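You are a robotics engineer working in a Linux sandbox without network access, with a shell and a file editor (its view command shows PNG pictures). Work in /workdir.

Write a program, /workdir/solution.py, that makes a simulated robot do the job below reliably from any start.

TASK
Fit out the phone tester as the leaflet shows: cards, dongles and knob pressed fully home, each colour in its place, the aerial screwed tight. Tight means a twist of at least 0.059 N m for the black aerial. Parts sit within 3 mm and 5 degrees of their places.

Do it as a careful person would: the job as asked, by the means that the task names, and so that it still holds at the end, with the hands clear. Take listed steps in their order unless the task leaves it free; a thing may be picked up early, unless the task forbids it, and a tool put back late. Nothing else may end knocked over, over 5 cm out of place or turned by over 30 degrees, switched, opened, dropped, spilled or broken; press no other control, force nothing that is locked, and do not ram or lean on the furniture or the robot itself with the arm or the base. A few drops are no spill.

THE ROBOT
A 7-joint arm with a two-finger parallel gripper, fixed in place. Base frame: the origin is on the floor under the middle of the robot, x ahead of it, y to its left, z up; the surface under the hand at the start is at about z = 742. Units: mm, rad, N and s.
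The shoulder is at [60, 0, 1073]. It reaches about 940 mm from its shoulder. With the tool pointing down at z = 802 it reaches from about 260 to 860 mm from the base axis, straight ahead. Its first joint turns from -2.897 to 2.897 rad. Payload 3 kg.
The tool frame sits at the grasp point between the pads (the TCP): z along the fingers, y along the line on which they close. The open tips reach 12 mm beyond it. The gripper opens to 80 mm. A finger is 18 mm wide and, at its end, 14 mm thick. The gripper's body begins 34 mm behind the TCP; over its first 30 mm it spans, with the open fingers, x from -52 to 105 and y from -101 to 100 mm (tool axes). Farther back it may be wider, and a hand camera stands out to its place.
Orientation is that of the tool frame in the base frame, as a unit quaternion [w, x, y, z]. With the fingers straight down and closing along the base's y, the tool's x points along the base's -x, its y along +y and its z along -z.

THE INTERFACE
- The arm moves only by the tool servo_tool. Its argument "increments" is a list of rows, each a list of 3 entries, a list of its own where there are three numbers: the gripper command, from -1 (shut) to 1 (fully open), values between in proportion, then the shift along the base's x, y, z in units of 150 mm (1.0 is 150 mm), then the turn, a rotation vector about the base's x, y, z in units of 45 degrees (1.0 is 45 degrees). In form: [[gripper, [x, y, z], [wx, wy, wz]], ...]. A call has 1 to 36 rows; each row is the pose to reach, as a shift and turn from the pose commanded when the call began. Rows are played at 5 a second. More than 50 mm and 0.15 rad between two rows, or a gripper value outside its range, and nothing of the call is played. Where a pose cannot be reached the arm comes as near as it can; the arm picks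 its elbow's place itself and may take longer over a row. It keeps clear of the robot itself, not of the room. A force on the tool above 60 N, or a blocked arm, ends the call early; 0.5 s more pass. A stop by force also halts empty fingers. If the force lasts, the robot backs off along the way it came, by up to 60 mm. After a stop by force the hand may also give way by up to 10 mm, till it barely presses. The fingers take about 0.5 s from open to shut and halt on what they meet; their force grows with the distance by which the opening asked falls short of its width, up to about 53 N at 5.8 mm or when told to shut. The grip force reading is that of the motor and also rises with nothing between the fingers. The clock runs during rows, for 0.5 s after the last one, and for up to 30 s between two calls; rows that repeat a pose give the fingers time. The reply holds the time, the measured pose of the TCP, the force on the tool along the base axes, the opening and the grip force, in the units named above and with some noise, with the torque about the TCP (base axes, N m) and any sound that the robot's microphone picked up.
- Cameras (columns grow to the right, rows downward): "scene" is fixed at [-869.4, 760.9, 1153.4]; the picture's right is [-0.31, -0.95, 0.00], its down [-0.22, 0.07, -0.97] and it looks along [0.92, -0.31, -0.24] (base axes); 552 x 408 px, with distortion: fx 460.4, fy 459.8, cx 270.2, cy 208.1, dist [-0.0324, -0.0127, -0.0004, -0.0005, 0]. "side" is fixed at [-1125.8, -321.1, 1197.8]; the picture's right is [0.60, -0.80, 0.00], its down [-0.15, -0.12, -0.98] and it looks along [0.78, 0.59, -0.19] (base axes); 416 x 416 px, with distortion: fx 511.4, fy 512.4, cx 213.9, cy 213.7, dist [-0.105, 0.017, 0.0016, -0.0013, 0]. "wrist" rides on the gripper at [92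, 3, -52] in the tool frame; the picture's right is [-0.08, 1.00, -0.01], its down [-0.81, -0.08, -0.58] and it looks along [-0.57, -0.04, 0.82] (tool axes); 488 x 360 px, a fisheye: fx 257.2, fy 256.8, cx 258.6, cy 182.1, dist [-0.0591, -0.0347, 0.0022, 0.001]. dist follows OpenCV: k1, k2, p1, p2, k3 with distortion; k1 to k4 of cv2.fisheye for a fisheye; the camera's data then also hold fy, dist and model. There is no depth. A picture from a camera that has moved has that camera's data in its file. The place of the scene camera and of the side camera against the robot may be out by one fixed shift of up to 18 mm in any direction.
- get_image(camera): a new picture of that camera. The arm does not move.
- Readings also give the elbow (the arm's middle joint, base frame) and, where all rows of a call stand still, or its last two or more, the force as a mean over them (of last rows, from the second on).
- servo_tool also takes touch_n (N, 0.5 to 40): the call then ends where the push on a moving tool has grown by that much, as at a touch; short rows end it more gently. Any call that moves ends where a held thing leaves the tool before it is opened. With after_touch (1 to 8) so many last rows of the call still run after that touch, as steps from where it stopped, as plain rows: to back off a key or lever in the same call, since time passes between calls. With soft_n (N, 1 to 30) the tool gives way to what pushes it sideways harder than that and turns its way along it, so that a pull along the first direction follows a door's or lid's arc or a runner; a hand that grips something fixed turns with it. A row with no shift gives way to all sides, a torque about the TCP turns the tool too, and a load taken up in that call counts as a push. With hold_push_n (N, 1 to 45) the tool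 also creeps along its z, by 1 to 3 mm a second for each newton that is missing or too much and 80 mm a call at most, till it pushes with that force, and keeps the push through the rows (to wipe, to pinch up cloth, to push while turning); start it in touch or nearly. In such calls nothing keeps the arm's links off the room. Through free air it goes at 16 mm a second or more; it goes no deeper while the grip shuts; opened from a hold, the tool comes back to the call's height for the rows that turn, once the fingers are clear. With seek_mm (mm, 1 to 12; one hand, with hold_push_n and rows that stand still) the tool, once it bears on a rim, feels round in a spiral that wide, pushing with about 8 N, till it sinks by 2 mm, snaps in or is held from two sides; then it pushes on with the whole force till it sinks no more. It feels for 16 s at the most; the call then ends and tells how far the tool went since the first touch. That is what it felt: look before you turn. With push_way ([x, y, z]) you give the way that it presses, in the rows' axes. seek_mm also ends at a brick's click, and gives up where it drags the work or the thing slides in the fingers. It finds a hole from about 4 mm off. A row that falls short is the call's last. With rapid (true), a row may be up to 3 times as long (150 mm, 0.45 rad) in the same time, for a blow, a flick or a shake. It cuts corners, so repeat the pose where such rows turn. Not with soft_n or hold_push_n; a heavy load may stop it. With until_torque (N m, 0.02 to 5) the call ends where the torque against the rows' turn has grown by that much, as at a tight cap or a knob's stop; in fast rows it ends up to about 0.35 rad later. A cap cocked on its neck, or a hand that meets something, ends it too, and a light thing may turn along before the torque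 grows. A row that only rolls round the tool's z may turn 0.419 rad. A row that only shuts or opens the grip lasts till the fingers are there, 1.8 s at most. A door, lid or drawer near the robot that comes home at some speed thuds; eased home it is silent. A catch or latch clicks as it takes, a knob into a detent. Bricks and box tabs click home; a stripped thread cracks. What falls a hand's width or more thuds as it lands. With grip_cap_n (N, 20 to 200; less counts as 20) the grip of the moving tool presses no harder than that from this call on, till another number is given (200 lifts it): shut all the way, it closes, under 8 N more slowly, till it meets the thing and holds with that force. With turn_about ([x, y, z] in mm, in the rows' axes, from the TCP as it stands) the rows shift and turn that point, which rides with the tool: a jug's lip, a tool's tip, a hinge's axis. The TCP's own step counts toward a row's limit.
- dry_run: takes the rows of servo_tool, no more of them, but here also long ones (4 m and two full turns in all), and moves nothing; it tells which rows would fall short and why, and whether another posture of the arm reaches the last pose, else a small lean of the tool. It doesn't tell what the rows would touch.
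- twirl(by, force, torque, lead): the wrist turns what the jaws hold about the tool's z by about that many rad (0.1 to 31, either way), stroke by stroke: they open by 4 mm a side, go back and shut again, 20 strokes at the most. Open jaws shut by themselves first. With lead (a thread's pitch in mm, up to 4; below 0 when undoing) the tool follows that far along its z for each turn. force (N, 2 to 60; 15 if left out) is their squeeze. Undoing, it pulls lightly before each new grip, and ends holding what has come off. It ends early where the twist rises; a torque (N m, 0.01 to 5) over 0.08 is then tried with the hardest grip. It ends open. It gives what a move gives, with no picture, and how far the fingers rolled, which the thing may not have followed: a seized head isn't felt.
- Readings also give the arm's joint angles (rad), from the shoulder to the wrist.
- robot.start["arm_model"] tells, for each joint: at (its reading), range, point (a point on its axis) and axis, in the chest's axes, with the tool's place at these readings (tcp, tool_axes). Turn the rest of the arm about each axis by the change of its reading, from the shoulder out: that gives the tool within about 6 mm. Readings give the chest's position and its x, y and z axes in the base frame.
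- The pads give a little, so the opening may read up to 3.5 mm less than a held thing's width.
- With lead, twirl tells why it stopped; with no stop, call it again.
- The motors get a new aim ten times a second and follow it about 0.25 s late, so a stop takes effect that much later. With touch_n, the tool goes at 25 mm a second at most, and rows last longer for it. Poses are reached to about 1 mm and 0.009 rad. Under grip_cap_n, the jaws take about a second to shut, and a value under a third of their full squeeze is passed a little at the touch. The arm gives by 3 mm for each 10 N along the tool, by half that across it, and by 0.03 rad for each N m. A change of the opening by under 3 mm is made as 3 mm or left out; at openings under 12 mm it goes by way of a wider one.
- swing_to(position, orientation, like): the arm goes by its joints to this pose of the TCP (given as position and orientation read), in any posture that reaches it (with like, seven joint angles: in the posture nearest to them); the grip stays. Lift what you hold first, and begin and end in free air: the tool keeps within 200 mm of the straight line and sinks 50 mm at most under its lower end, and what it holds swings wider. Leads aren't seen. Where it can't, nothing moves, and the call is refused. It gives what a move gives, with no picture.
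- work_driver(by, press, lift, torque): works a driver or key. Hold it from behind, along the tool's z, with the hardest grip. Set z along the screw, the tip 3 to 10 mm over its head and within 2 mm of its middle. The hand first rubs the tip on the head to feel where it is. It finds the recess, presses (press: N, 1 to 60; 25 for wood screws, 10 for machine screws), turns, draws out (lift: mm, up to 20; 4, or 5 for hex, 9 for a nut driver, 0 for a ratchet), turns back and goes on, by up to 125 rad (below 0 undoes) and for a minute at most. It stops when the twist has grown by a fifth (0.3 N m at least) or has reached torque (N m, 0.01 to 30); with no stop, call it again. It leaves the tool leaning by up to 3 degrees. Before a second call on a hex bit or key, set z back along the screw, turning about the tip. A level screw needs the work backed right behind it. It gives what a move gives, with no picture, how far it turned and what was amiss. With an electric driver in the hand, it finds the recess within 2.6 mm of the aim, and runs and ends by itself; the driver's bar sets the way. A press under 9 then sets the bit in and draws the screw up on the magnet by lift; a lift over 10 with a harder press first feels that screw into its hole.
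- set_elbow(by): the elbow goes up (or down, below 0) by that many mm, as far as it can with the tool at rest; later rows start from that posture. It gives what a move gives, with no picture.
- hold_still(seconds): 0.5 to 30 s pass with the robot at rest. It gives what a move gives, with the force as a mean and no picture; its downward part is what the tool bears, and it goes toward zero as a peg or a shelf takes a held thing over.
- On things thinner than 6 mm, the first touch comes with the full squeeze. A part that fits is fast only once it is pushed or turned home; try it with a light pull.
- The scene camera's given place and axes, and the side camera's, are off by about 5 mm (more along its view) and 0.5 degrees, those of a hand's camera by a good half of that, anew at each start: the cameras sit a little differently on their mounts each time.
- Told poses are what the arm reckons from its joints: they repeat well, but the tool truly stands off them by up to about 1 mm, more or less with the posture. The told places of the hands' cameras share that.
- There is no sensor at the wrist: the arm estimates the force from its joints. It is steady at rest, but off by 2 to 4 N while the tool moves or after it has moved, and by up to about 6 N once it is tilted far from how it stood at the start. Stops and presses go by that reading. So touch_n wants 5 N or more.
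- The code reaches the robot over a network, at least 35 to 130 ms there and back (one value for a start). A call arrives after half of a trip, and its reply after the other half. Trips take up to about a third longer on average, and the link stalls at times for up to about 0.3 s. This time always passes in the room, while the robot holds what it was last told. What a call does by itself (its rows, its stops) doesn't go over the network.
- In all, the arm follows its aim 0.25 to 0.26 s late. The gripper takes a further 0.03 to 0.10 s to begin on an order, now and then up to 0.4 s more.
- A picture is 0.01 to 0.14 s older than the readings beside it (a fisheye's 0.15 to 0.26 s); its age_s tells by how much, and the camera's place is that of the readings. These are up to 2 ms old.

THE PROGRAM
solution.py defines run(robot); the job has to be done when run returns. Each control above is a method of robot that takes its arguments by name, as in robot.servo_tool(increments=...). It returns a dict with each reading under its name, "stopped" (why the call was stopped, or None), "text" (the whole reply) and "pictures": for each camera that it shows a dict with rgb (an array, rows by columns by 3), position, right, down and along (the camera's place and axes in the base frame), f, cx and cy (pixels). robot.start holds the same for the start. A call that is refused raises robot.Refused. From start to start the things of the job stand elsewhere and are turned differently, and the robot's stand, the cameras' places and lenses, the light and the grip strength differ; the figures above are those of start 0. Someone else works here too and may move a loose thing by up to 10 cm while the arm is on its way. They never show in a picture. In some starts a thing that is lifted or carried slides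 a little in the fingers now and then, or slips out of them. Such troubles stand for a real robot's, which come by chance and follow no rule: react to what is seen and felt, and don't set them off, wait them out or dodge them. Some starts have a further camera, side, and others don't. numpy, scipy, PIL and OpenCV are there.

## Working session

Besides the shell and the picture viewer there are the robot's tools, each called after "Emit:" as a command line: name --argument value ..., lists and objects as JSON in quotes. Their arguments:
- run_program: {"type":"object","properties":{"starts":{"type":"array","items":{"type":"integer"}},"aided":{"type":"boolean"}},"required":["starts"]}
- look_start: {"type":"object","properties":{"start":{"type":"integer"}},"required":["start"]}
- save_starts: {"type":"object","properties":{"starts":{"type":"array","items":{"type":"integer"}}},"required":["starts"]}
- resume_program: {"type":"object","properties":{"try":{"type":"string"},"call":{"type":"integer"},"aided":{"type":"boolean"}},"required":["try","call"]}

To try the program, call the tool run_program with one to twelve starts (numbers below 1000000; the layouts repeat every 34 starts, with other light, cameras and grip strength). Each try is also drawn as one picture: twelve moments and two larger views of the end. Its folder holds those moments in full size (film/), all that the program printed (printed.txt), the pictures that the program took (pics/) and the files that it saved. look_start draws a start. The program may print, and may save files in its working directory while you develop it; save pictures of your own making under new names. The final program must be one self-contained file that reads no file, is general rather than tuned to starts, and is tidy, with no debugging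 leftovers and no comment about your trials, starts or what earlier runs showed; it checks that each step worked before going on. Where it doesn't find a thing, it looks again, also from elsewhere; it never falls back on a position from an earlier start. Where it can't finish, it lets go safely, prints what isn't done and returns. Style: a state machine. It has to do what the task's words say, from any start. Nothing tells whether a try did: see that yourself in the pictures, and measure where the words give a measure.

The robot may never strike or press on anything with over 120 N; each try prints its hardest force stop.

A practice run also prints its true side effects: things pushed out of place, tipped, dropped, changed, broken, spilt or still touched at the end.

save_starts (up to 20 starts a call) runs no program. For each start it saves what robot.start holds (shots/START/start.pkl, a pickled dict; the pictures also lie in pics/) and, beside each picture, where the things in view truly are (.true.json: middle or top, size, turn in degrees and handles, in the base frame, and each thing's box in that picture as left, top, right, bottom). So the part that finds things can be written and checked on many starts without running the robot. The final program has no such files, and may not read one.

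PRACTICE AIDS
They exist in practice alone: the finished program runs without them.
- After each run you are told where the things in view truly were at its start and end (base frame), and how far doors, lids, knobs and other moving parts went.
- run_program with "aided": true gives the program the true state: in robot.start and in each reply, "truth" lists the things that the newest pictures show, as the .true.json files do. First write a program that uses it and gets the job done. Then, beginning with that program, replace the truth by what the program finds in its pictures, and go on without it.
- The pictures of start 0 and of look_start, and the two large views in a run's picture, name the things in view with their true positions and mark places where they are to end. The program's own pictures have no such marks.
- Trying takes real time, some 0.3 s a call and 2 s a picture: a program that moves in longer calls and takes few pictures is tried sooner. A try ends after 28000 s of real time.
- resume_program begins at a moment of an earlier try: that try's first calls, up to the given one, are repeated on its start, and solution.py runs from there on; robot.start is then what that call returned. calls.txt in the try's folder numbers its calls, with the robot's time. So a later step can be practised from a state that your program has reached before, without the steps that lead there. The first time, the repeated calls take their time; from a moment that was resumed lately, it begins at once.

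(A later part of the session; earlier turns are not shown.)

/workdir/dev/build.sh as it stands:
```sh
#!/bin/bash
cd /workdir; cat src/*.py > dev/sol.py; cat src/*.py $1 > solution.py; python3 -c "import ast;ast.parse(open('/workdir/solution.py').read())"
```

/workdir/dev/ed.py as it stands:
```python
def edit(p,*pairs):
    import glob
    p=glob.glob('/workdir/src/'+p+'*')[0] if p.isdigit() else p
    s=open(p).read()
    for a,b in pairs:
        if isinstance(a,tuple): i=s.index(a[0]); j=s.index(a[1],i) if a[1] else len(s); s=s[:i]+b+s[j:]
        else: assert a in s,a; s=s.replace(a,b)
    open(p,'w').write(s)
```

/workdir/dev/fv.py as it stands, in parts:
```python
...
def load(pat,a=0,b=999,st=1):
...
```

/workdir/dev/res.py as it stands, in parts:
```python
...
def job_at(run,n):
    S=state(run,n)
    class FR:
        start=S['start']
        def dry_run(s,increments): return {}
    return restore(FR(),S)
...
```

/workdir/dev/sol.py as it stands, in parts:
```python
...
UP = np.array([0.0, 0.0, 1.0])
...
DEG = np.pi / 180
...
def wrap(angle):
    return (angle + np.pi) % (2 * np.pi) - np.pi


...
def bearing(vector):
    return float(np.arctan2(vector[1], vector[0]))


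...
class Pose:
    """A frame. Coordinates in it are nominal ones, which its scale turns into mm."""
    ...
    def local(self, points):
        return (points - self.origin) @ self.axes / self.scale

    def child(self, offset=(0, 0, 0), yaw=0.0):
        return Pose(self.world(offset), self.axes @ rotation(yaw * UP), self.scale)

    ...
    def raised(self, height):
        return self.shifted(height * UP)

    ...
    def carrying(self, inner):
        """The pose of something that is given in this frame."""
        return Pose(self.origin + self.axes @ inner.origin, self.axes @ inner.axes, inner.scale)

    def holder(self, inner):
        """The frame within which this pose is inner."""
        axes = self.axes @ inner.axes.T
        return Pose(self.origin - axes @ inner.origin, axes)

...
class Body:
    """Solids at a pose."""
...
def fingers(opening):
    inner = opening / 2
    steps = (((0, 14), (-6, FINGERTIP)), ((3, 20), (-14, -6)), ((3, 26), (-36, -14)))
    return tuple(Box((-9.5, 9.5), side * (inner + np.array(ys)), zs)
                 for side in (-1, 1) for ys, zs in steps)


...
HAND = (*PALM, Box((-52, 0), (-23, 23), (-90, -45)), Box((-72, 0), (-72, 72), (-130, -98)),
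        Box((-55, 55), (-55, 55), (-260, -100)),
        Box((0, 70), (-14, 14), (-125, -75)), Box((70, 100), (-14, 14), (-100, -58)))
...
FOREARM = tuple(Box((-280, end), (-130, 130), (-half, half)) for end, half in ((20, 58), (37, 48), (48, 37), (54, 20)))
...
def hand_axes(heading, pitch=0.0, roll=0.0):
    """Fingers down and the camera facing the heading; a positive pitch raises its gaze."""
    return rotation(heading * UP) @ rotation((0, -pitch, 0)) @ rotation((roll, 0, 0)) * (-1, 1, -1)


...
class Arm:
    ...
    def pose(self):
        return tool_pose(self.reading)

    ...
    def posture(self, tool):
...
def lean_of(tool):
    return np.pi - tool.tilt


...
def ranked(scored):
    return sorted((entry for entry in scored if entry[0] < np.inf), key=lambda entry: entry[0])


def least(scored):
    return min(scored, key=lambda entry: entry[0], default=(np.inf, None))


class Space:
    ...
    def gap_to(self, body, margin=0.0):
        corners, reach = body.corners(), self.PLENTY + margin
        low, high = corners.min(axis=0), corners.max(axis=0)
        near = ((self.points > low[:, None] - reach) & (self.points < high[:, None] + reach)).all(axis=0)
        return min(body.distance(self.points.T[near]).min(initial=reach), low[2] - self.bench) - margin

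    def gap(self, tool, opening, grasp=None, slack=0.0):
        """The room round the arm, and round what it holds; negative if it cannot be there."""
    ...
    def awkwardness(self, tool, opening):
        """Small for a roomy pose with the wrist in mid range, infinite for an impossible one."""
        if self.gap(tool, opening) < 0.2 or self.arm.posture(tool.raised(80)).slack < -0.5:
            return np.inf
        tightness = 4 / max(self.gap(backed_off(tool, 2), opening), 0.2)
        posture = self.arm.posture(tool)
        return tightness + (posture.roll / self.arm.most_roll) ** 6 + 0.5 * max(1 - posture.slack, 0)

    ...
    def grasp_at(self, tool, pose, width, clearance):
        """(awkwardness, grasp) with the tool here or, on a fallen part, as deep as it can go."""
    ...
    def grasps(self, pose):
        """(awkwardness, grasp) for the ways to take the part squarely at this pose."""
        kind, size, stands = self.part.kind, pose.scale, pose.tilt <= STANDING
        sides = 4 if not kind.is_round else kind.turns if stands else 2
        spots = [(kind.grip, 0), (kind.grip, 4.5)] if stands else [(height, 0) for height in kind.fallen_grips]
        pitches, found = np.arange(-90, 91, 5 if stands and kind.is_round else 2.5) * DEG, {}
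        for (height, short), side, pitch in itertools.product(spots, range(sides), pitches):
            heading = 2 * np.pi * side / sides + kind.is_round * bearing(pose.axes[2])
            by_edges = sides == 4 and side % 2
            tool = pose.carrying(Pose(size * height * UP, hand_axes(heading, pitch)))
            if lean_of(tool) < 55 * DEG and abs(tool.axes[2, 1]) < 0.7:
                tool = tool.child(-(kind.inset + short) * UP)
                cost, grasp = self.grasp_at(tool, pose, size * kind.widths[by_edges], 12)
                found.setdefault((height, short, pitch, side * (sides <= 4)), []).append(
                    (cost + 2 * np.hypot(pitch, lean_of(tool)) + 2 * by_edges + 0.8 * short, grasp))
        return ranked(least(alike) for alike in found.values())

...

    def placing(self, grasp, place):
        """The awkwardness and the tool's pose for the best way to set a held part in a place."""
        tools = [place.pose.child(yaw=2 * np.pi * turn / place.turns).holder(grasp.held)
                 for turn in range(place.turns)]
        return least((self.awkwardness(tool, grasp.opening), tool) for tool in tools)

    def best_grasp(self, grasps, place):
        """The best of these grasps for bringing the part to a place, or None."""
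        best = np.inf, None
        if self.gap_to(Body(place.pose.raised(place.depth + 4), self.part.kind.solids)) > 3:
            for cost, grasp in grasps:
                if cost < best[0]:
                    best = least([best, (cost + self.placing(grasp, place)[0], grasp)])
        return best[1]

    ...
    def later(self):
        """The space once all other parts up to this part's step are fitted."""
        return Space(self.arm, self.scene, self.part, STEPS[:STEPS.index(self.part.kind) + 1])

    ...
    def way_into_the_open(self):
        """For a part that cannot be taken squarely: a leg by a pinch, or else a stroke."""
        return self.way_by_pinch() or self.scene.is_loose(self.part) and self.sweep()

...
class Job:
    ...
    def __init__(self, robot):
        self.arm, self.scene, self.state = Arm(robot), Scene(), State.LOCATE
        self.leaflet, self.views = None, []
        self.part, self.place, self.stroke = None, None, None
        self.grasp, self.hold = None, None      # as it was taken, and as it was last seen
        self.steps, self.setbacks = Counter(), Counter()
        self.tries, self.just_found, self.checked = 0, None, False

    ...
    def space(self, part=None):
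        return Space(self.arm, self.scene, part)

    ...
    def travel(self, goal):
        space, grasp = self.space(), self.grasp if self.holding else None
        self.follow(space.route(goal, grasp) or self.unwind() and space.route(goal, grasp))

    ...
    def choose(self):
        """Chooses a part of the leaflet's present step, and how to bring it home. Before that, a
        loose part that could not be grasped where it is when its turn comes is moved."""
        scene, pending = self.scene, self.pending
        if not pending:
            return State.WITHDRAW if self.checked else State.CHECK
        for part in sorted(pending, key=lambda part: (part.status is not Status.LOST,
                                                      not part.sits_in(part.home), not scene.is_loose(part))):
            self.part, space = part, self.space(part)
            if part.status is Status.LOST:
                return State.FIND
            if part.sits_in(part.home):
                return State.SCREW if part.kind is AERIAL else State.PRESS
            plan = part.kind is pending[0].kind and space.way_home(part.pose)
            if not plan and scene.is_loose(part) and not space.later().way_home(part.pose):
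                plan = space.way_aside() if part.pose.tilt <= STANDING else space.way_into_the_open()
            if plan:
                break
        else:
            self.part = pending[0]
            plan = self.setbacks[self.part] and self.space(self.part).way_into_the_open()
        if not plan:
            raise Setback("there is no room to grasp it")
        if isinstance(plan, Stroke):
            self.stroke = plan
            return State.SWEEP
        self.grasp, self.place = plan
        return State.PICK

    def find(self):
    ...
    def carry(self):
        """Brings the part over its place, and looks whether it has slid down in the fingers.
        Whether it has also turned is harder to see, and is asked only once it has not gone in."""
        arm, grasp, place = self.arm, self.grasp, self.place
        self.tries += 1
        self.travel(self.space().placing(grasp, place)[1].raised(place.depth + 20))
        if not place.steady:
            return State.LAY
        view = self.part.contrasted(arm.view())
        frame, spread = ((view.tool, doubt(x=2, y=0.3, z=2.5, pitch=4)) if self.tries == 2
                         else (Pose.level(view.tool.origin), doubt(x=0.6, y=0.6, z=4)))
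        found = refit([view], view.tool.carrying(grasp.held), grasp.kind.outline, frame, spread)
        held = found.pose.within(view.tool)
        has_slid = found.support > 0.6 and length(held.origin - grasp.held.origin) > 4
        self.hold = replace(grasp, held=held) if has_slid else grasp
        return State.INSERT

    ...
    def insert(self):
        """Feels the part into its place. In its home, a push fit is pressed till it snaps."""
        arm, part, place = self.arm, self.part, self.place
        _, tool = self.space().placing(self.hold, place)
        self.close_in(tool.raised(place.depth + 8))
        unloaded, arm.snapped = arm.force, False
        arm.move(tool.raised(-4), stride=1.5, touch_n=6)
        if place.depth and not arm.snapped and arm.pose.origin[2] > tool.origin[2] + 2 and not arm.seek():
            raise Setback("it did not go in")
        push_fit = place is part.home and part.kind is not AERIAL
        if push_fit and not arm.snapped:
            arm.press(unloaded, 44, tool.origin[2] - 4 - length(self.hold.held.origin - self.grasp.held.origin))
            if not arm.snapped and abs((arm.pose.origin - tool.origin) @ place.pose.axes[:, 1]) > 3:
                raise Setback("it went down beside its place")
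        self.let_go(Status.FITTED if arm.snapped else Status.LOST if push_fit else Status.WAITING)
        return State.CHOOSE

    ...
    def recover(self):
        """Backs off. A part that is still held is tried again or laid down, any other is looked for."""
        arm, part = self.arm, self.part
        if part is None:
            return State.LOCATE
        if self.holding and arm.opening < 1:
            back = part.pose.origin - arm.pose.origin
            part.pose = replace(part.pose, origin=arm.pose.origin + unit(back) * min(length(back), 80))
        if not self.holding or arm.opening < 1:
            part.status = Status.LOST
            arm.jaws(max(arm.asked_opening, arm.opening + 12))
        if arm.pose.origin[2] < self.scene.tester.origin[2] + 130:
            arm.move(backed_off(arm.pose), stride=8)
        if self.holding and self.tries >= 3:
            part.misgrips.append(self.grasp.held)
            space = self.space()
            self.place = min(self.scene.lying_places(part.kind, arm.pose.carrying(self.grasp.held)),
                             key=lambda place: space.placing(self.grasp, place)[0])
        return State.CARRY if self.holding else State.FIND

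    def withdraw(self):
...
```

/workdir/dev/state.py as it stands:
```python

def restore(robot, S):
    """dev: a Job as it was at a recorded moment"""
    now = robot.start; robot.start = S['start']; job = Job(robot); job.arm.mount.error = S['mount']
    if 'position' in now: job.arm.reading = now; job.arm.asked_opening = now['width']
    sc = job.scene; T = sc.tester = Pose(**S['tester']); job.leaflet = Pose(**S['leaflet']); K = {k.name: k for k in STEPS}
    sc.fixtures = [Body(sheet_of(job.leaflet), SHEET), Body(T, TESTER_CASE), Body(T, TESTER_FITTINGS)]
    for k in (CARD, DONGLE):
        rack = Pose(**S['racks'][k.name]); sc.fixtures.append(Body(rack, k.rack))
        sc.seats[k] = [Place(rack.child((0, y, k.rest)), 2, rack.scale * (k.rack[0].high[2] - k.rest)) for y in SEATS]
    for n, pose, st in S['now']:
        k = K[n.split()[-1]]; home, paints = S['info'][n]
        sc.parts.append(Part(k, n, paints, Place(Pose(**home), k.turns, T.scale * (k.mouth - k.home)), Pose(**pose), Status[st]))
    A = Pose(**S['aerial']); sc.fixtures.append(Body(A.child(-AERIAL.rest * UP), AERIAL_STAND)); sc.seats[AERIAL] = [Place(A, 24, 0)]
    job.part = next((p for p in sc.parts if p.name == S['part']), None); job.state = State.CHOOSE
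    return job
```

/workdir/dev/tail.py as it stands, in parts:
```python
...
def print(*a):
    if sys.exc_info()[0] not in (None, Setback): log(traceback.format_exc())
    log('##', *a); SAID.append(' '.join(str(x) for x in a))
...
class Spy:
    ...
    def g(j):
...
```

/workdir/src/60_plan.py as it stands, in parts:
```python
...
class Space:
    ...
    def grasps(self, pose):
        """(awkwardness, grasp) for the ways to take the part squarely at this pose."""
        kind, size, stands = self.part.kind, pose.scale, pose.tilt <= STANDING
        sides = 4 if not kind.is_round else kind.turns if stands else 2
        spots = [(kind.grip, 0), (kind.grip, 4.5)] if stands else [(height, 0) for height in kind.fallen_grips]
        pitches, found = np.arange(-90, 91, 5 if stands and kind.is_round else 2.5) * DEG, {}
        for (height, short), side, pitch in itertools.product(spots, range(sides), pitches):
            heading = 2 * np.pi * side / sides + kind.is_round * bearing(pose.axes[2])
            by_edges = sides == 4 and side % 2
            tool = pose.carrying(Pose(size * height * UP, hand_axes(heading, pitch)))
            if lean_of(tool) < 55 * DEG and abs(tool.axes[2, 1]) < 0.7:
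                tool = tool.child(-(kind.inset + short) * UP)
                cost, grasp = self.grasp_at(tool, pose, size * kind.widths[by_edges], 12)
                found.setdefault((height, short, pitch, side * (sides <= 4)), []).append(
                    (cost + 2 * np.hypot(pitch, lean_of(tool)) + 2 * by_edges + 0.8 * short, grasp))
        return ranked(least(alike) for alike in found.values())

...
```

```bash
cd /workdir/dev && cat sim.py par.sh cases.py
```

```text
from util import *
from cam import truth
class FakeRobot:
    Refused=KeyError
    def __init__(s,n): s.start=pickle.load(open(f'/workdir/shots/{n}/start.pkl','rb'))
    def dry_run(s,increments): assert len(increments)<=36; return {}
def put(arm,P):
    x,y,z,w=Rotation.from_matrix(P.axes).as_quat(); arm.reading={**arm.reading,'position':P.origin,'orientation':[w,x,y,z]}
def make(n,back=165):
    th={short(k):v for k,v in truth(n).items()}; job=Job(FakeRobot(n)); sc=job.scene
    C={k:np.array([v['centre'] for m,v in th.items() if m.endswith(k.name)]) for k in STEPS}
    s=length(C[CARD][:,None]-C[CARD]).max()/138; a,b=C[CARD].mean(0),C[DONGLE].mean(0)
    T=Pose.level(a,bearing(b-a),s).child((190,20,-29)); sc.tester=T
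    sc.fixtures=[Body(sheet_of(T.child((20,max(back,T.local(C[KNOB][0])[1]+80),0))),SHEET),Body(T,TESTER_CASE),Body(T,TESTER_FITTINGS)]
    rng=np.random.default_rng(n)
    def add(k,name,pose,spot,turn=0): sc.parts.append(Part(k,name,None,Place(T.child((*spot,k.home),turn),k.turns,s*(k.mouth-k.home)),pose))
    for k,x,row in ((CARD,-190,CARD_ROW),(DONGLE,180,DONGLE_ROW)):
        rack=T.child((x,-20,0)); sc.fixtures.append(Body(rack,k.rack)); sc.seats[k]=[Place(rack.child((0,y,k.rest)),2,s*(k.rack[0].high[2]-k.rest)) for y in SEATS]
        for c,i in enumerate(rng.permutation(4)): add(k,f'{k.name[0]}{i}{c}',sc.seats[k][i].pose.child(yaw=np.pi*rng.integers(2)),(COLUMNS[c],row),QUARTER)
    for k,spot in ((KNOB,SHAFT),(AERIAL,STUD)): add(k,k.name,Pose.level([*C[k][0][:2],T.origin[2]+s*k.rest],T.yaw,s),spot)
    sc.fixtures.append(Body(sc.parts[-1].pose.child(-5*UP),AERIAL_STAND)); sc.seats[AERIAL]=[Place(sc.parts[-1].pose,24,0)]
    return job
def play(job,until=None,steps=25):
    sc,arm,o=job.scene,job.arm,[]
    for _ in range(steps):
        if until and until(job): break
        try: st=job.choose()
        except Setback as e:
            job.setbacks[job.part]+=1
            if job.setbacks[job.part]<2: continue
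            o.append(f'FAIL {job.part.name} {e}'); break
        if st in (State.WITHDRAW,State.CHECK): break
        p=job.part
        if st is State.SCREW:
            t=job.space(p).over(p.home.pose.world(AERIAL.grip*UP),20); p.status=Status.FITTED
            if t.axes[2,2]>-.99999: o.append('lean%.1f'%(np.arccos(-t.axes[2,2])/DEG))
            continue
        if st.name=='SWEEP':
            a=job.stroke.start; b=a.shifted(job.stroke.shift); p.pose=p.pose.shifted(b.origin-a.origin-5*unit(b.origin-a.origin)); o.append(f'{p.name}:{"drag" if job.stroke.drags else "push"}%d'%length(b.origin-a.origin)); put(arm,b.raised(HOVER))
            while Space(arm,sc,p).gap_to(Body(p.pose.raised(-1),p.kind.solids))>0: p.pose=p.pose.raised(-1)
            continue
        g,pl=job.grasp,job.place; tool=p.pose.holder(g.held); arm.reading={**arm.reading,'width':g.opening+18}
        if not job.space().route(backed_off(tool)): o.append('NOROUTE1 '+p.name)
        put(arm,tool.raised(HOVER)); p.status=Status.HELD; arm.reading['width']=g.width
        c,t2=job.space().placing(g,pl)
        if not job.space().route(t2.raised(pl.depth+16),g): o.append('NOROUTE2 '+p.name)
        put(arm,backed_off(t2)); p.pose=t2.carrying(g.held); p.status=Status.FITTED if pl is p.home and p.kind is not AERIAL else Status.WAITING
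        if pl.pose.tilt>STANDING: p.pose=p.kind.settled(p.pose,sc.tester.origin[2]); o.append('w%d,b%d'%(g.width,g.bite))
        pitch=round(np.arctan2(-g.held.axes[0,2],-g.held.axes[2,2])/DEG); edge=g.width>1.2*p.kind.widths[0]
        if abs(pitch)>=15 or pl is not p.home or (edge and p.kind is CARD): o.append(f"{p.name}:{pitch}{'E'*int(edge)}{'' if pl is p.home else '>lie' if pl.pose.tilt>1 else '>rest'}")
    return o
if __name__=='__main__':
    for n in range(*map(int,sys.argv[1:4])):
        t=time.time(); print(n,*play(make(n)),round(time.time()-t),flush=True)
export OMP_NUM_THREADS=1 OPENBLAS_NUM_THREADS=1; (timeout ${TO:-560} python3 $1 $2 $3 2 $4 > /tmp/a.txt 2>&1 &  timeout ${TO:-560} python3 $1 $(($2+1)) $3 2 $4 > /tmp/b.txt 2>&1; wait); sort -n -s /tmp/a.txt /tmp/b.txt
# collects the first found pose of each fallen part -> cases.pkl ; case(i) rebuilds a job
from sim import *
def collect(pat):
    out=[]
    for R in runs(pat):
        n=int(R.name.split('_start')[1].split('_')[0]); seen=[]
        homes={V.part:V.home for V in R.V if V.part}; first=next((V for V in R.V if V.parts),None)
        for A,B in zip(R.V,R.V[1:]):
            if A.state=='FIND' and B.visit!=A.visit and B.part==A.part and A.part in A.truth:
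                P=B.pose; m=P.world(A.kind.top/2*UP)
                if length(m-A.truth[A.part]['centre'])>3 or any(length(m-q)<8 for q in seen) or P.tilt<.2: continue
                seen.append(m); now={a:(b,c) for a,b,c in A.parts}
                parts=[(a,b,vars(homes[a]) if a in homes else None,*now.get(a,(None,'FITTED'))) for a,b,c in first.parts]
                out.append(dict(name=R.name,n=n,part=A.part,pose=vars(P),parts=parts,tester=R.d['tester'],leaflet=R.d['leaflet'],racks=R.d['racks'],end={p[1]:p[2] for p in R.d['parts']}))
    return out
def case(c):
    job=Job(FakeRobot(c['n']%34)); sc=job.scene; T=sc.tester=Pose(**c['tester']); K={k.name:k for k in STEPS}
    sc.fixtures=[Body(sheet_of(Pose(**c['leaflet'])),SHEET),Body(T,TESTER_CASE),Body(T,TESTER_FITTINGS)]
    for k in (CARD,DONGLE):
        rack=Pose(**c['racks'][k.name]); sc.fixtures.append(Body(rack,k.rack)); sc.seats[k]=[Place(rack.child((0,y,k.rest)),2,T.scale*(k.rack[0].high[2]-k.rest)) for y in SEATS]
    for name,p0,home,pose,st in c['parts']:
        k=K[name.split()[-1]]; H=Pose(**(home or c['end'][name])); q=Part(k,name,None,Place(H,k.turns,T.scale*(k.mouth-k.home)),H if st=='FITTED' else Pose(**pose),Status.FITTED if st=='FITTED' else Status.WAITING); sc.parts.append(q)
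        if name==c['part']: p=q; q.pose=Pose(**c['pose'])
    sc.fixtures.append(Body(Pose(**p0).child(-5*UP),AERIAL_STAND)); sc.seats[AERIAL]=[Place(Pose(**p0),24,0)]
    m=p.pose.world(p.kind.top/2*UP); put(job.arm,Pose(T.world((0,-60,170)),hand_axes(bearing(m-job.arm.shoulder))))
    return job,p,T.local(m),round(bearing(p.pose.axes[:,2]@T.axes)/DEG)
if __name__=='__main__':
    if len(sys.argv)==2: C=collect(sys.argv[1]); pickle.dump(C,open('cases.pkl','wb')); print(len(C))
    else:
        C=pickle.load(open('cases.pkl','rb'))
        for i in range(*map(int,sys.argv[1:4])):
            job,p,u,h=case(C[i]); t=time.time(); tl=round(p.pose.tilt/DEG),round(np.arcsin(abs(p.pose.axes[2,0]))/DEG); r=round(length((p.pose.origin-job.arm.shoulder)[:2]))
            o=play(job,lambda j:p.sits_in(p.home),7)
            print(i,C[i]['n'],p.kind.name,u.round().astype(int),h,tl,r,*[s.replace('there is no room to grasp it','').replace(p.name,'') for s in o],round(time.time()-t),flush=True)
```

```bash
cd /workdir/dev && python3 - <<'E'
from ed import edit
edit('60',
(('    def placing(self','    def best_grasp'),'''    def placing(self, grasp, place):
        """The awkwardness and the part's pose for the best way to set a held part in a place."""
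        poses = [place.pose.child(yaw=2 * np.pi * turn / place.turns) for turn in range(place.turns)]
        return least((self.awkwardness(pose.holder(grasp.held), grasp.opening), pose) for pose in poses)

'''),
(('        spots = [(kind.grip, 0), (kind.grip, 4.5)]','        return ranked(least(alike)'),'''        styles = ([(kind.grip, 0, 12), (kind.grip, 0, 7), (kind.grip, 4.5, 12)] if stands
                  else [(height, 0, 12) for height in kind.fallen_grips])
        pitches, found = np.arange(-90, 91, 5 if stands and kind.is_round else 2.5) * DEG, {}
        for style, side, pitch in itertools.product(styles, range(sides), pitches):
            height, short, clearance = style
            heading = 2 * np.pi * side / sides + kind.is_round * bearing(pose.axes[2])
            by_edges = sides == 4 and side % 2
            tool = pose.carrying(Pose(size * height * UP, hand_axes(heading, pitch)))
            if lean_of(tool) < 55 * DEG and abs(tool.axes[2, 1]) < 0.7:
                tool = tool.child(-(kind.inset + short) * UP)
                cost, grasp = self.grasp_at(tool, pose, size * kind.widths[by_edges], clearance)
                cost += 2 * np.hypot(pitch, lean_of(tool)) + 2 * by_edges + 0.8 * short + 25 / clearance
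                found.setdefault((style, pitch, side * (sides <= 4)), []).append((cost, grasp))
'''))
edit('70',
('        self.part, self.place, self.stroke = None, None, None\n','        self.part, self.stroke = None, None\n        self.place, self.aim = None, None       # where the part is bound for, and its pose there\n'),
('''        self.grasp, self.place = plan
''','''        self.grasp, self.place = plan
        self.aim = self.space(self.part).placing(*plan)[1]
'''),
('self.travel(self.space().placing(grasp, place)[1].raised(place.depth + 20))','self.travel(self.aim.holder(grasp.held).raised(place.depth + 20))'),
('        _, tool = self.space().placing(self.hold, place)\n','        tool = self.aim.holder(self.hold.held)\n'),
('''                             key=lambda place: space.placing(self.grasp, place)[0])
''','''                             key=lambda place: space.placing(self.grasp, place)[0])
            self.aim = self.place.pose
'''))
edit('sim.py',("c,t2=job.space().placing(g,pl)","t2=job.aim.holder(g.held); g1,g2=(job.space().gap(t,g.opening) for t in (tool,t2))\n        if min(g1,g2)<1.5 or g.opening-g.width<9: o.append('%s(gap %.1f %.1f cl%d)'%(p.name,g1,g2,g.opening-round(g.width)))"))
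E
cd .. && dev/build.sh dev/tail.py && cd dev && bash par.sh sim.py 0 34
```

```text
0 d21:-15 d33:28E 23
1 d21:-20 d30:30E lean0.5 25
2 d21(gap 9.1 0.4 cl12) d13(gap 20.2 0.4 cl12) 15
3 d11(gap 9.1 0.4 cl12) d02(gap 19.6 0.4 cl12) d23(gap 19.6 0.4 cl12) 24
4 d11(gap 9.5 0.9 cl12) d22(gap 9.5 0.9 cl12) d33(gap 21.0 0.9 cl12) 15
5 21
6 d30:-28 20
7 d12(gap 20.4 0.4 cl12) d33:23E knob(gap 1.1 5.4 cl12) knob:-35 16
8 d30:-28 23
9 d32:-30 knob:-15 16
10 d31(gap 9.4 0.7 cl12) d22(gap 20.7 0.7 cl12) d03(gap 20.7 0.7 cl12) 15
11 d21(gap 9.3 0.7 cl12) d12(gap 9.3 0.7 cl12) d03(gap 20.7 0.7 cl12) 23
12 15
13 d11(gap 9.7 1.4 cl12) d22(gap 9.7 1.4 cl12) d33(gap 21.5 1.4 cl12) 24
14 d33:-32 15
15 d11(gap 9.0 0.4 cl12) d02(gap 19.7 0.4 cl12) d23(gap 19.7 0.4 cl12) 23
16 d01(gap 9.3 0.6 cl12) d22(gap 9.3 0.6 cl12) d13(gap 20.6 0.6 cl12) 18
17 d01(gap 9.1 0.4 cl12) d12(gap 19.6 0.4 cl12) d33(gap 19.6 0.4 cl12) 24
18 d31:25E 21
19 d21(gap 9.4 0.8 cl12) d02(gap 9.4 0.8 cl12) d13(gap 20.9 0.8 cl12) 23
20 20
21 d11(gap 9.0 0.5 cl12) d02(gap 19.2 0.5 cl12) d23(gap 19.2 0.5 cl12) 21
22 d32:28E 18
23 d32(gap 0.4 6.1 cl12) d32:40E d23:20E lean4.0 14
24 14
25 d11(gap 9.6 1.2 cl12) d02(gap 21.3 1.2 cl12) d23(gap 21.3 1.2 cl12) 23
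26 d21(gap 9.1 0.4 cl12) d12(gap 9.1 0.4 cl12) d03(gap 19.7 0.4 cl12) 17
27 d31:-30 14
28 d21(gap 9.0 0.4 cl12) d32(gap 19.8 0.4 cl12) d13(gap 19.8 0.4 cl12) 18
29 d31:23E d02(gap 21.3 1.2 cl12) 21
30 26
31 d31(gap 6.4 0.9 cl12) d31:35E d23:15E lean1.0 25
32 d11(gap 9.4 0.9 cl12) d22(gap 20.9 0.9 cl12) d03(gap 20.9 0.9 cl12) 23
33 d31:15E d22(gap 9.1 0.4 cl12) d13(gap 20.1 0.4 cl12) 20
```

```bash
cd /workdir/dev && cat > t72.py <<'E'
import res, sol, pickle
from sol import *
np.set_printoptions(precision=1, suppress=True, linewidth=200)
D=pickle.load(open('/workdir/runs/032_start80/rec.pkl','rb'))
ns=[r['n'] for r in D['rec'] if r['state']=='PICK']
for n in [ns[0],ns[4],ns[7],265]:
    j=res.job_at('032_start80',n)
    T=j.scene.tester; part=[p for p in j.scene.parts if p.name=='knob'][0]
    print(n,T.local(part.pose.origin))
    for sp in (j.space(part),j.space(part).later()):
        G=sp.grasps(part.pose)
        print('  ',len(G),[(round(c,1),g.opening,round(np.arctan2(-g.held.axes[0,2],-g.held.axes[2,2])/DEG),round(sp.gap(part.pose.holder(g.held),g.opening),1)) for c,g in G[:4]])
E
python3 t72.py | sed 's/np.float64//g'
```

```text
30 [137.4  52.4   0. ]
   0 []
   0 []
150 [137.4  52.4   0. ]
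   0 []
   0 []
221 [137.4  52.4   0. ]
   0 []
   0 []
265 [137.6  52.8   0. ]
   2 [((15.0), 34, -15, (0.5)), ((15.2), 34, -20, (0.6))]
   2 [((15.0), 34, -15, (0.5)), ((15.2), 34, -20, (0.6))]
```

```bash
cd /workdir/dev && cat > t72.py <<'E'
import res, sol, pickle
from sol import *
np.set_printoptions(precision=1, suppress=True, linewidth=200)
j=res.job_at('032_start80',265)
T=j.scene.tester; part=[p for p in j.scene.parts if p.name=='knob'][0]
print('leaflet',T.local(j.leaflet.origin),wrap(j.leaflet.yaw-T.yaw)/DEG,j.leaflet.scale,'shoulder',T.local(j.arm.shoulder))
sp=j.space(part); g=sp.grasps(part.pose)[0][1]; tool=part.pose.holder(g.held)
print([round(sp.gap(tool,o),1) for o in range(26,38)])
for pitch in range(-45,46,15):
    row=[]
    for side in range(24):
        t=part.pose.carrying(Pose(11*T.scale*UP,hand_axes(side*15*DEG,pitch*DEG))).child(-6.5*UP)
        gs=[sp.gap_to(Body(t,fingers(29))),sp.gap_to(Body(t,sp.camera),18),sp.gap_to(Body(t,HAND),1.5),sp.gap_to(Body(j.arm.posture(t).forearm,FOREARM)),j.arm.posture(t).slack]
        i=np.argmin(gs); row.append('%s%3d'%('fchas'[i],gs[i]))
    print('%3d'%pitch,*row)
print(wrap(part.pose.yaw-T.yaw)/DEG)
E
python3 t72.py | sed 's/np.float64//g'
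```

```text
leaflet [-18.  158.1   0.2] -20.920587292361446 0.9118733741725102 shoulder [-374.7 -520.6  333.9]
[(0.9), (0.9), (0.9), (0.9), (0.9), (0.9), (0.9), (0.9), (0.5), (0.1), (0.1), (0.1)]
-45 h-54 h-56 h-52 h-39 h-27 h-27 h-24 h-19 h-22 h-22 h-22 a-28 h-17 s-16 h -5 h-12 f -6 s -7 s-20 s-31 s-41 s-48 s-52 s-53
-30 s-31 s-27 s-21 h-17 h-24 h-23 h-20 h-13 h-10 h-10 h -9 h -5 h-12 s-11 f -5 f -5 f -6 f -4 h-12 h-24 s-25 s-30 s-33 s-33
-15 s-12 s-10 h-13 h-12 h-15 h-19 h-17 h-13 h -7 h -1 f -3 f -5 f -5 f -6 f -5 f -6 f -5 h -6 h-16 h-19 h-18 h-14 s-13 s-13
  0 f -6 f -6 f -5 f -6 f -4 h-15 h-16 h-15 h-12 h -6 f -3 c-10 c-10 c-13 c-15 f -6 f -4 h-15 h-16 h-15 h-12 h -6 f -3 f -5
 15 f -5 f -6 f -5 f -6 f -5 h -6 h-16 h-19 h-18 h-14 s-13 s-13 s-12 s-10 h-13 c-13 h-15 h-19 h-17 h-13 c-15 c-11 f -3 c-12
 30 c-15 f -6 c-16 c-16 f -6 f -4 h-12 h-24 s-25 s-30 s-33 s-33 s-31 s-27 s-21 h-17 h-24 h-23 h-20 c-15 h-13 h-14 c -9 h-13
 45 c-30 c-30 c-30 c-30 c-30 c-30 c-30 s-31 s-41 s-48 s-52 s-53 h-54 h-56 h-52 h-39 c-30 c-30 c-30 c-30 c-30 c-30 c-30 c-30
67.89314246745407
```

```bash
cd /workdir/dev && python3 - <<'E'
from ed import edit
edit('60',(('        styles = ([(kind.grip','        pitches, found'),'''        styles = (itertools.product([kind.grip], (0, 4.5), (12, 7)) if stands
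                  else itertools.product(kind.fallen_grips, [0], [12]))
'''))
E
cd .. && dev/build.sh dev/tail.py && cd dev && cat > t72.py <<'E'
import res, sol, pickle,time
from sol import *
np.set_printoptions(precision=1, suppress=True, linewidth=200)
j=res.job_at('032_start80',265)
T=j.scene.tester; part=[p for p in j.scene.parts if p.name=='knob'][0]; P=part.pose
for yaw in range(0,15,2):
    part.pose=P.child(yaw=yaw*DEG); sp=j.space(part); t=time.time()
    G=sp.grasps(part.pose)
    print(yaw,len(G),[(round(c,1),g.opening,round(np.arctan2(-g.held.axes[0,2],-g.held.axes[2,2])/DEG),round(sp.gap(part.pose.holder(g.held),g.opening),1),round(sp.gap_to(Body(part.pose.holder(g.held),fingers(g.opening))),1),round(g.held.origin[2])) for c,g in G[:4]],round(time.time()-t,1))
t=time.time(); w=sp.way_into_the_open(); print(w, time.time()-t)
E
python3 t72.py | sed 's/np.float64//g'
```

```text
0 4 [((10.7), 29, -15, (0.9), (1.3), 22), ((10.9), 29, -20, (1.9), (1.9), 22), ((15.0), 34, -15, (0.5), (0.5), 22), ((15.2), 34, -20, (0.6), (0.6), 22)] 0.9
2 4 [((10.7), 29, -15, (0.9), (1.3), 22), ((10.9), 29, -20, (1.9), (1.9), 22), ((15.0), 34, -15, (0.5), (0.5), 22), ((15.2), 34, -20, (0.6), (0.6), 22)] 0.8
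4 4 [((10.7), 29, -15, (0.9), (1.3), 22), ((10.9), 29, -20, (1.9), (1.9), 22), ((15.0), 34, -15, (0.5), (0.5), 22), ((15.2), 34, -20, (0.6), (0.6), 22)] 0.9
6 4 [((10.7), 29, -15, (0.9), (1.3), 22), ((10.9), 29, -20, (1.9), (1.9), 22), ((15.0), 34, -15, (0.5), (0.5), 22), ((15.2), 34, -20, (0.6), (0.6), 22)] 0.8
8 4 [((10.7), 29, -15, (0.9), (1.3), 22), ((10.9), 29, -20, (1.9), (1.9), 22), ((15.0), 34, -15, (0.5), (0.5), 22), ((15.2), 34, -20, (0.6), (0.6), 22)] 0.8
10 4 [((10.7), 29, -15, (0.9), (1.3), 22), ((10.9), 29, -20, (1.9), (1.9), 22), ((15.0), 34, -15, (0.5), (0.5), 22), ((15.2), 34, -20, (0.6), (0.6), 22)] 0.8
12 4 [((10.7), 29, -15, (0.9), (1.3), 22), ((10.9), 29, -20, (1.9), (1.9), 22), ((15.0), 34, -15, (0.5), (0.5), 22), ((15.2), 34, -20, (0.6), (0.6), 22)] 0.8
14 4 [((10.7), 29, -15, (0.9), (1.3), 22), ((10.9), 29, -20, (1.9), (1.9), 22), ((15.0), 34, -15, (0.5), (0.5), 22), ((15.2), 34, -20, (0.6), (0.6), 22)] 0.9
Stroke(start=Pose(origin=array([ 777.6, -350.6,  753.7]), axes=array([[-0.9, -0.3,  0.3],
       [-0.2,  1. ,  0.1],
       [-0.3,  0. , -1. ]]), scale=1.0), way=array([-1. , -0.3,  0. ]), distance=160, drags=False) 28.344167709350586
```

```bash
cd /workdir/dev && sed -i 's/part.pose=P.child(yaw=yaw\*DEG)/part.pose=Pose.level(P.origin,yaw*DEG,P.scale)/; $d' t72.py && python3 t72.py | sed 's/np.float64//g'; sed -i 's/sides = 4 if not kind.is_round else kind.turns if stands else 2/sides = 4 if not kind.is_round else 60 if stands else 2/' ../src/60_plan.py; cd .. && dev/build.sh dev/tail.py && cd dev && python3 t72.py | sed 's/np.float64//g'
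```

```text
0 0 [] 0.8
2 0 [] 0.8
4 2 [((9.5), 34, -20, (1.4), (1.9), 22), ((10.8), 29, -20, (1.4), (3.1), 22)] 0.8
6 4 [((10.1), 29, -20, (2.2), (2.5), 22), ((14.6), 34, -20, (1.2), (1.2), 22), ((26.5), 34, -15, (0.2), (0.6), 22), ((28.0), 29, -15, (0.2), (1.9), 22)] 0.8
8 4 [((11.2), 29, -15, (1.0), (1.1), 22), ((11.3), 29, -20, (1.8), (1.8), 22), ((13.9), 34, -15, (0.5), (0.5), 22), ((14.2), 34, -20, (0.5), (0.5), 22)] 0.8
10 4 [((16.6), 34, -20, (0.8), (0.8), 22), ((17.9), 34, -15, (0.6), (0.6), 22), ((18.1), 29, -20, (1.1), (1.1), 22), ((19.3), 29, -15, (0.6), (0.6), 22)] 0.8
12 0 [] 0.8
14 0 [] 0.8
0 4 [((10.1), 29, -20, (2.2), (2.5), 22), ((14.6), 34, -20, (1.2), (1.2), 22), ((26.5), 34, -15, (0.2), (0.6), 22), ((28.0), 29, -15, (0.2), (1.9), 22)] 2.0
2 4 [((11.2), 29, -15, (1.0), (1.1), 22), ((11.3), 29, -20, (1.8), (1.8), 22), ((13.9), 34, -15, (0.5), (0.5), 22), ((14.2), 34, -20, (0.5), (0.5), 22)] 2.0
4 4 [((9.5), 34, -20, (1.4), (1.9), 22), ((10.8), 29, -20, (1.4), (3.1), 22), ((17.9), 34, -15, (0.6), (0.6), 22), ((19.3), 29, -15, (0.6), (0.6), 22)] 2.0
6 4 [((10.1), 29, -20, (2.2), (2.5), 22), ((14.6), 34, -20, (1.2), (1.2), 22), ((26.5), 34, -15, (0.2), (0.6), 22), ((28.0), 29, -15, (0.2), (1.9), 22)] 2.0
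8 4 [((11.2), 29, -15, (1.0), (1.1), 22), ((11.3), 29, -20, (1.8), (1.8), 22), ((13.9), 34, -15, (0.5), (0.5), 22), ((14.2), 34, -20, (0.5), (0.5), 22)] 2.0
10 4 [((9.5), 34, -20, (1.4), (1.9), 22), ((10.8), 29, -20, (1.4), (3.1), 22), ((17.9), 34, -15, (0.6), (0.6), 22), ((19.3), 29, -15, (0.6), (0.6), 22)] 2.1
12 4 [((10.1), 29, -20, (2.2), (2.5), 22), ((14.6), 34, -20, (1.2), (1.2), 22), ((26.5), 34, -15, (0.2), (0.6), 22), ((28.0), 29, -15, (0.2), (1.9), 22)] 2.0
14 4 [((11.2), 29, -15, (1.0), (1.1), 22), ((11.3), 29, -20, (1.8), (1.8), 22), ((13.9), 34, -15, (0.5), (0.5), 22), ((14.2), 34, -20, (0.5), (0.5), 22)] 2.0
```

```bash
cd /workdir && grep "aerial" runs/032_start83/log.txt | grep -v " FIND " | cut -c1-250 | head -48; for s in 81 87; do grep "aerial" runs/032_start$s/log.txt | grep  "INSERT" | cut -c1-290 | head -48; done
```

```text
#> plan aerial pitch 0 w 8  home cpu 2
260 PICK aerial servo  t 462.4 [ 70.2 -28.7  79.2]  F [ 0.2 -0.9 -2.9] w 38.4 q7 -1.67/-1.88 el -59  
262 PICK aerial servo  t 465.5 [  27.7 -144.7  103.7]  F [-1.3  0.1 -1.9] w 38.4 q7 -0.76/-0.89 el -31  
263 PICK aerial get_i
264 PICK aerial servo  t 467.2 [  27.7 -144.7  104. ]  F [-0.3 -0.4 -2.4] w 20.5 q7 -0.76/-0.89 el -31  
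265 PICK aerial servo touch_n t 469.8 [  27.5 -143.7   68.6]  F [-1.5 -0.5 -1.2] w 20.5 q7 -0.74/-0.88 el -34  
266 PICK aerial servo  t 471.0 [  26.7 -144.7   69.4]  F [-0.3  0.2  0.7] w 20.5 q7 -0.73/-0.88 el -33  
267 PICK aerial servo  t 472.3 [  27.3 -143.5   69.1]  F [-0.2  0.7 -1.2] w 20.5 q7 -0.73/-0.88 el -34  
268 PICK aerial servo  t 473.5 [  27.2 -143.5   69.1]  F [ 0.1  0.3 -1.6] w 7.8 q7 -0.73/-0.88 el -34  
269 PICK aerial servo  t 475.3 [  26.9 -143.9  103.5] foot[ -42.8 -178.3    8.7] F [ 0.2  0.2 -2.9] w 7.8 q7 -0.75/-0.88 el -32  
271 CARRY aerial servo  t 478.8 [ 69.1  33.9 123.6] foot[-0.6  0.2 28.8] F [ 0.3 -0.1 -0.8] w 7.8 q7 -1.67/-1.84 el -47  
272 CARRY aerial get_i
273 INSERT aerial servo touch_n t 480.6 [ 69.9  33.2 111.2] foot[ 0.6 -1.2 16.4] F [-1.5 -0.2  1.5] w 7.8 q7 -1.67/-1.84 el -46  
274 INSERT aerial servo  t 481.8 [ 69.4  34.6 111. ] foot[-0.5  0.5 16.2] F [-0.8  1.3 -2. ] w 7.8 q7 -1.67/-1.84 el -45  
275 INSERT aerial servo  t 483.0 [ 69.3  34.6 111. ] foot[ 0.   0.2 16.2] F [-0.2  0.6 -2.5] w 7.8 q7 -1.67/-1.84 el -45  
276 INSERT aerial servo touch_n t 485.8 [ 69.5  34.5 101.5] foot[0.3 0.4 6.7] F [-0.2 -0.3 -0.6] w 7.8 q7 -1.67/-1.84 el -45 stopped in row 11: the force on the tool changed by as much as was asked 
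277 INSERT aerial servo hold_push_n,seek_mm,push_way t 503.0 [66.1 34.  96.6] foot[-2.5 -0.2  1.8] F [-0.6 -0.   6.5] w 7.8 q7 -1.64/-1.82 el -47  {'the tool went since the first touch': [-3.2, -1.2, -4.1]}
## INSERT aerial: it did not go in
278 RECOVER aerial servo  t 505.0 [ 60.1  32.8 125.5] foot[-9.9 -1.9 30.7] F [-1.3  1.9 -2.1] w 7.8 q7 -1.65/-1.82 el -48  
280 CARRY aerial servo  t 506.8 [ 69.4  34.5 123.6] foot[ 0.2  0.1 28.8] F [-1.2 -0.5 -0.5] w 7.8 q7 -1.67/-1.83 el -46  
281 CARRY aerial get_i
282 INSERT aerial servo touch_n t 508.7 [ 69.9  33.9 111.5] foot[ 0.3  0.3 16.7] F [ 0.1 -1.2  0. ] w 7.8 q7 -1.68/-1.84 el -48  
283 INSERT aerial servo  t 509.9 [ 69.8  34.  111.4] foot[ 0.  -0.2 16.6] F [ 1.2 -1.2 -0.6] w 7.8 q7 -1.67/-1.84 el -46  
284 INSERT aerial servo  t 511.1 [ 69.1  33.9 110.9] foot[-0.1 -0.2 16.1] F [ 0.8  0.7 -1.1] w 7.8 q7 -1.67/-1.84 el -47  
285 INSERT aerial servo touch_n t 513.7 [ 69.5  34.5 100.9] foot[0.4 0.4 6.1] F [ 0.5 -1.  -0.5] w 7.8 q7 -1.67/-1.84 el -47 stopped in row 10: the force on the tool changed by as much as was asked 
286 INSERT aerial servo hold_push_n,seek_mm,push_way t 521.5 [75.2 33.1 94. ] foot[ 5.6 -1.6 -0.8] F [-1.3 -1.5  6.5] w 7.8 q7 -1.68/-1.85 el -46 stopped in row 3: it sank and bears again, or is held from two sides {'the tool went since the first tou
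287 INSERT aerial servo  t 522.7 [75.2 33.2 94. ]  F [-1.8 -1.4 -1.4] w 19.5 q7 -1.68/-1.85 el -46  
288 INSERT aerial servo  t 524.4 [ 75.   33.3 129. ]  F [-0.2 -0.1 -0.5] w 19.5 q7 -1.68/-1.85 el -45  
#> plan aerial pitch 0 w 8  home cpu 1
289 PICK aerial servo  t 526.9 [ 75.   33.3 128.8]  F [-0.4  0.1 -0.5] w 37.5 q7 -1.68/-1.85 el -45  
291 PICK aerial servo  t 528.9 [ 75.7  33.9 129.4]  F [ 0.4 -0.   0.7] w 37.5 q7 -1.49/-1.64 el -42  
292 PICK aerial get_i
## PICK aerial: it is not where it was
293 RECOVER aerial servo  t 530.4 [ 75.7  33.9 129.3]  F [ 0.4 -0.1  0.9] w 49.6 q7 -1.49/-1.64 el -42  
294 RECOVER aerial servo  t 532.4 [ 76.1  33.7 164.1]  F [ 1.2  0.3 -0.2] w 49.6 q7 -1.50/-1.64 el -41  
#> found aerial [137.   28.1   6.2] tilt 92 true (array([-0.4,  0. ,  0.2]), 91) [1.49]
#> plan aerial pitch -73 w 8 shallow home cpu 0
314 PICK aerial servo  t 572.0 [152.6  29.1 110.6]  F [-0.3 -0.5 -1.6] w 37.5 q7 -1.96/-2.10 el -28  
316 PICK aerial servo  t 574.8 [131.4  23.6  51.4]  F [-1.4 -0.8 -0.5] w 37.5 q7 -1.40/-1.39 el -59  
317 PICK aerial get_i
318 PICK aerial servo  t 576.2 [131.4  23.6  51.4]  F [-1.8 -0.7 -0.2] w 19.5 q7 -1.40/-1.39 el -59  
319 PICK aerial servo touch_n t 578.6 [131.8  23.2  20.5]  F [-0.1 -0.3 -1.4] w 19.5 q7 -1.41/-1.39 el -55  
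320 PICK aerial servo  t 579.9 [132.   23.1  21.5]  F [-1.7  0.4 -1.6] w 19.5 q7 -1.41/-1.39 el -56  
321 PICK aerial servo  t 581.1 [132.7  22.9  20.7]  F [-0.  -0.7 -3. ] w 19.5 q7 -1.42/-1.39 el -55  
322 PICK aerial servo touch_n t 583.3 [132.6  23.2  16.6]  F [ 0.4  0.1 -1.3] w 19.5 q7 -1.42/-1.39 el -54 stopped in row 8: the force on the tool changed by as much as was asked 
323 PICK aerial servo  t 584.5 [132.6  23.3  16.6]  F [ 0.2 -0.8  0.1] w 9.3 q7 -1.42/-1.39 el -54  
324 PICK aerial servo touch_n t 587.1 [132.9  23.   31.1]  F [ 0.8  0.5 -3.9] w 9.3 q7 -1.41/-1.39 el -56  
325 PICK aerial servo  t 588.5 [131.6  23.   52.9] foot[35.6 18.9 13.1] F [-2.1  1.  -1.2] w 9.3 q7 -1.40/-1.39 el -59  
242 INSERT aerial servo touch_n t 398.5 [ 74.9  36.7 116.9] foot[ 0.8  0.5 17. ] F [-0.1  0.1 -0.2] w 8.2 q7 -0.66/-0.77 el -29  
243 INSERT aerial servo  t 399.7 [ 74.2  35.7 116.9] foot[ 0.  -0.6 17. ] F [ 0.6  0.3 -0.6] w 8.2 q7 -0.66/-0.78 el -28  
244 INSERT aerial servo  t 400.9 [ 74.5  36.4 116.6] foot[-0.4  0.2 16.7] F [ 0.5  0.6 -0.5] w 8.2 q7 -0.68/-0.78 el -30  
245 INSERT aerial servo touch_n t 403.8 [ 74.   36.9 102.4] foot[-0.9  0.5  2.5] F [ 0.3  0.2 -0.3] w 8.2 q7 -0.66/-0.77 el -30 stopped in row 11: the force on the tool changed by as much as was asked 
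246 INSERT aerial servo hold_push_n,seek_mm,push_way t 420.9 [ 74.2  36.8 102.4] foot[-0.5  0.4  2.5] F [ 1.4 -0.   7. ] w 8.2 q7 -0.65/-0.78 el -33  {'the tool went since the first touch': [0.1, -0.1, 0.0]}
## INSERT aerial: it did not go in
251 INSERT aerial servo touch_n t 426.4 [ 74.5  36.2 116.3] foot[ 0.1  0.2 16.4] F [-0.   1.2  0.9] w 8.2 q7 -0.65/-0.78 el -31  
252 INSERT aerial servo  t 427.6 [ 74.4  36.1 117.2] foot[ 0.   0.1 17.3] F [ 0.2  1.1 -0.1] w 8.2 q7 -0.65/-0.78 el -31  
253 INSERT aerial servo touch_n t 430.6 [ 74.2  36.8 102.3] foot[-0.2  0.5  2.4] F [-0.4  0.   0.2] w 8.2 q7 -0.64/-0.78 el -33 stopped in row 12: the force on the tool changed by as much as was asked 
254 INSERT aerial servo hold_push_n,seek_mm,push_way t 436.8 [ 73.9  36.9 102.3] foot[-0.4  0.6  2.4] F [ 1.7 -1.8  8.2] w 8.2 q7 -0.63/-0.77 el -34 stopped in row 3: it sank and bears again, or is held from two sides {'the tool went since the first touch': [-0.1, 0.2, 0.0]}
255 INSERT aerial servo  t 437.9 [ 74.   37.  102.3]  F [ 0.  -0.2 -1.5] w 21.1 q7 -0.64/-0.77 el -34  
256 INSERT aerial servo  t 439.5 [ 73.6  36.7 136.9]  F [0.8 0.6 0.3] w 21.1 q7 -0.66/-0.77 el -30  
225 INSERT aerial servo touch_n t 400.1 [ 72.2  35.5 115.3] foot[-0.5  0.3 16.4] F [ 0.7 -0.2  0.7] w 7.8 q7 -1.61/-1.74 el -37  
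226 INSERT aerial servo  t 401.3 [ 72.1  35.6 116.5] foot[-0.5  0.4 17.6] F [1.2 0.1 0.6] w 7.8 q7 -1.62/-1.75 el -37  
227 INSERT aerial servo  t 402.5 [ 72.9  35.5 115.6] foot[ 0.2 -0.1 16.7] F [ 1.3 -0.2  0.5] w 7.8 q7 -1.61/-1.74 el -37  
228 INSERT aerial servo touch_n t 405.2 [ 71.9  35.6 101.5] foot[-0.8 -0.1  2.6] F [ 0.2 -0.3 -0.5] w 7.8 q7 -1.61/-1.74 el -38 stopped in row 11: the force on the tool changed by as much as was asked 
229 INSERT aerial servo hold_push_n,seek_mm,push_way t 422.4 [ 70.9  38.  101.2] foot[-2.4  1.5  2.3] F [ 1.7 -0.5  8.5] w 7.8 q7 -1.60/-1.74 el -40  {'the tool went since the first touch': [-2.8, 2.3, -4.4]}
## INSERT aerial: it did not go in
234 INSERT aerial servo touch_n t 427.8 [ 72.6  35.2 115.8] foot[-0.3 -0.3 16.9] F [ 0.1 -0.3 -0.8] w 7.8 q7 -1.60/-1.74 el -41  
235 INSERT aerial servo touch_n t 430.5 [ 72.7  35.6 105.3] foot[-0.3  0.2  6.4] F [1.5 0.9 1.6] w 7.8 q7 -1.60/-1.74 el -42 stopped in row 10: the force on the tool changed by as much as was asked 
236 INSERT aerial servo hold_push_n,seek_mm,push_way t 440.4 [ 70.6  36.1 101.1] foot[-1.7  0.5  2.2] F [ 1.8 -0.9  8.6] w 7.8 q7 -1.58/-1.73 el -42 stopped in row 3: it sank and bears again, or is held from two sides {'the tool went since the first touch': [-2.2, -0.1, -4.2]}
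237 INSERT aerial servo  t 441.4 [ 70.6  36.1 101. ]  F [ 1.2 -0.8  1.3] w 19.9 q7 -1.58/-1.73 el -42  
238 INSERT aerial servo  t 443.0 [ 70.9  36.3 136.3]  F [0.9 0.4 0.9] w 19.9 q7 -1.59/-1.73 el -41  
```

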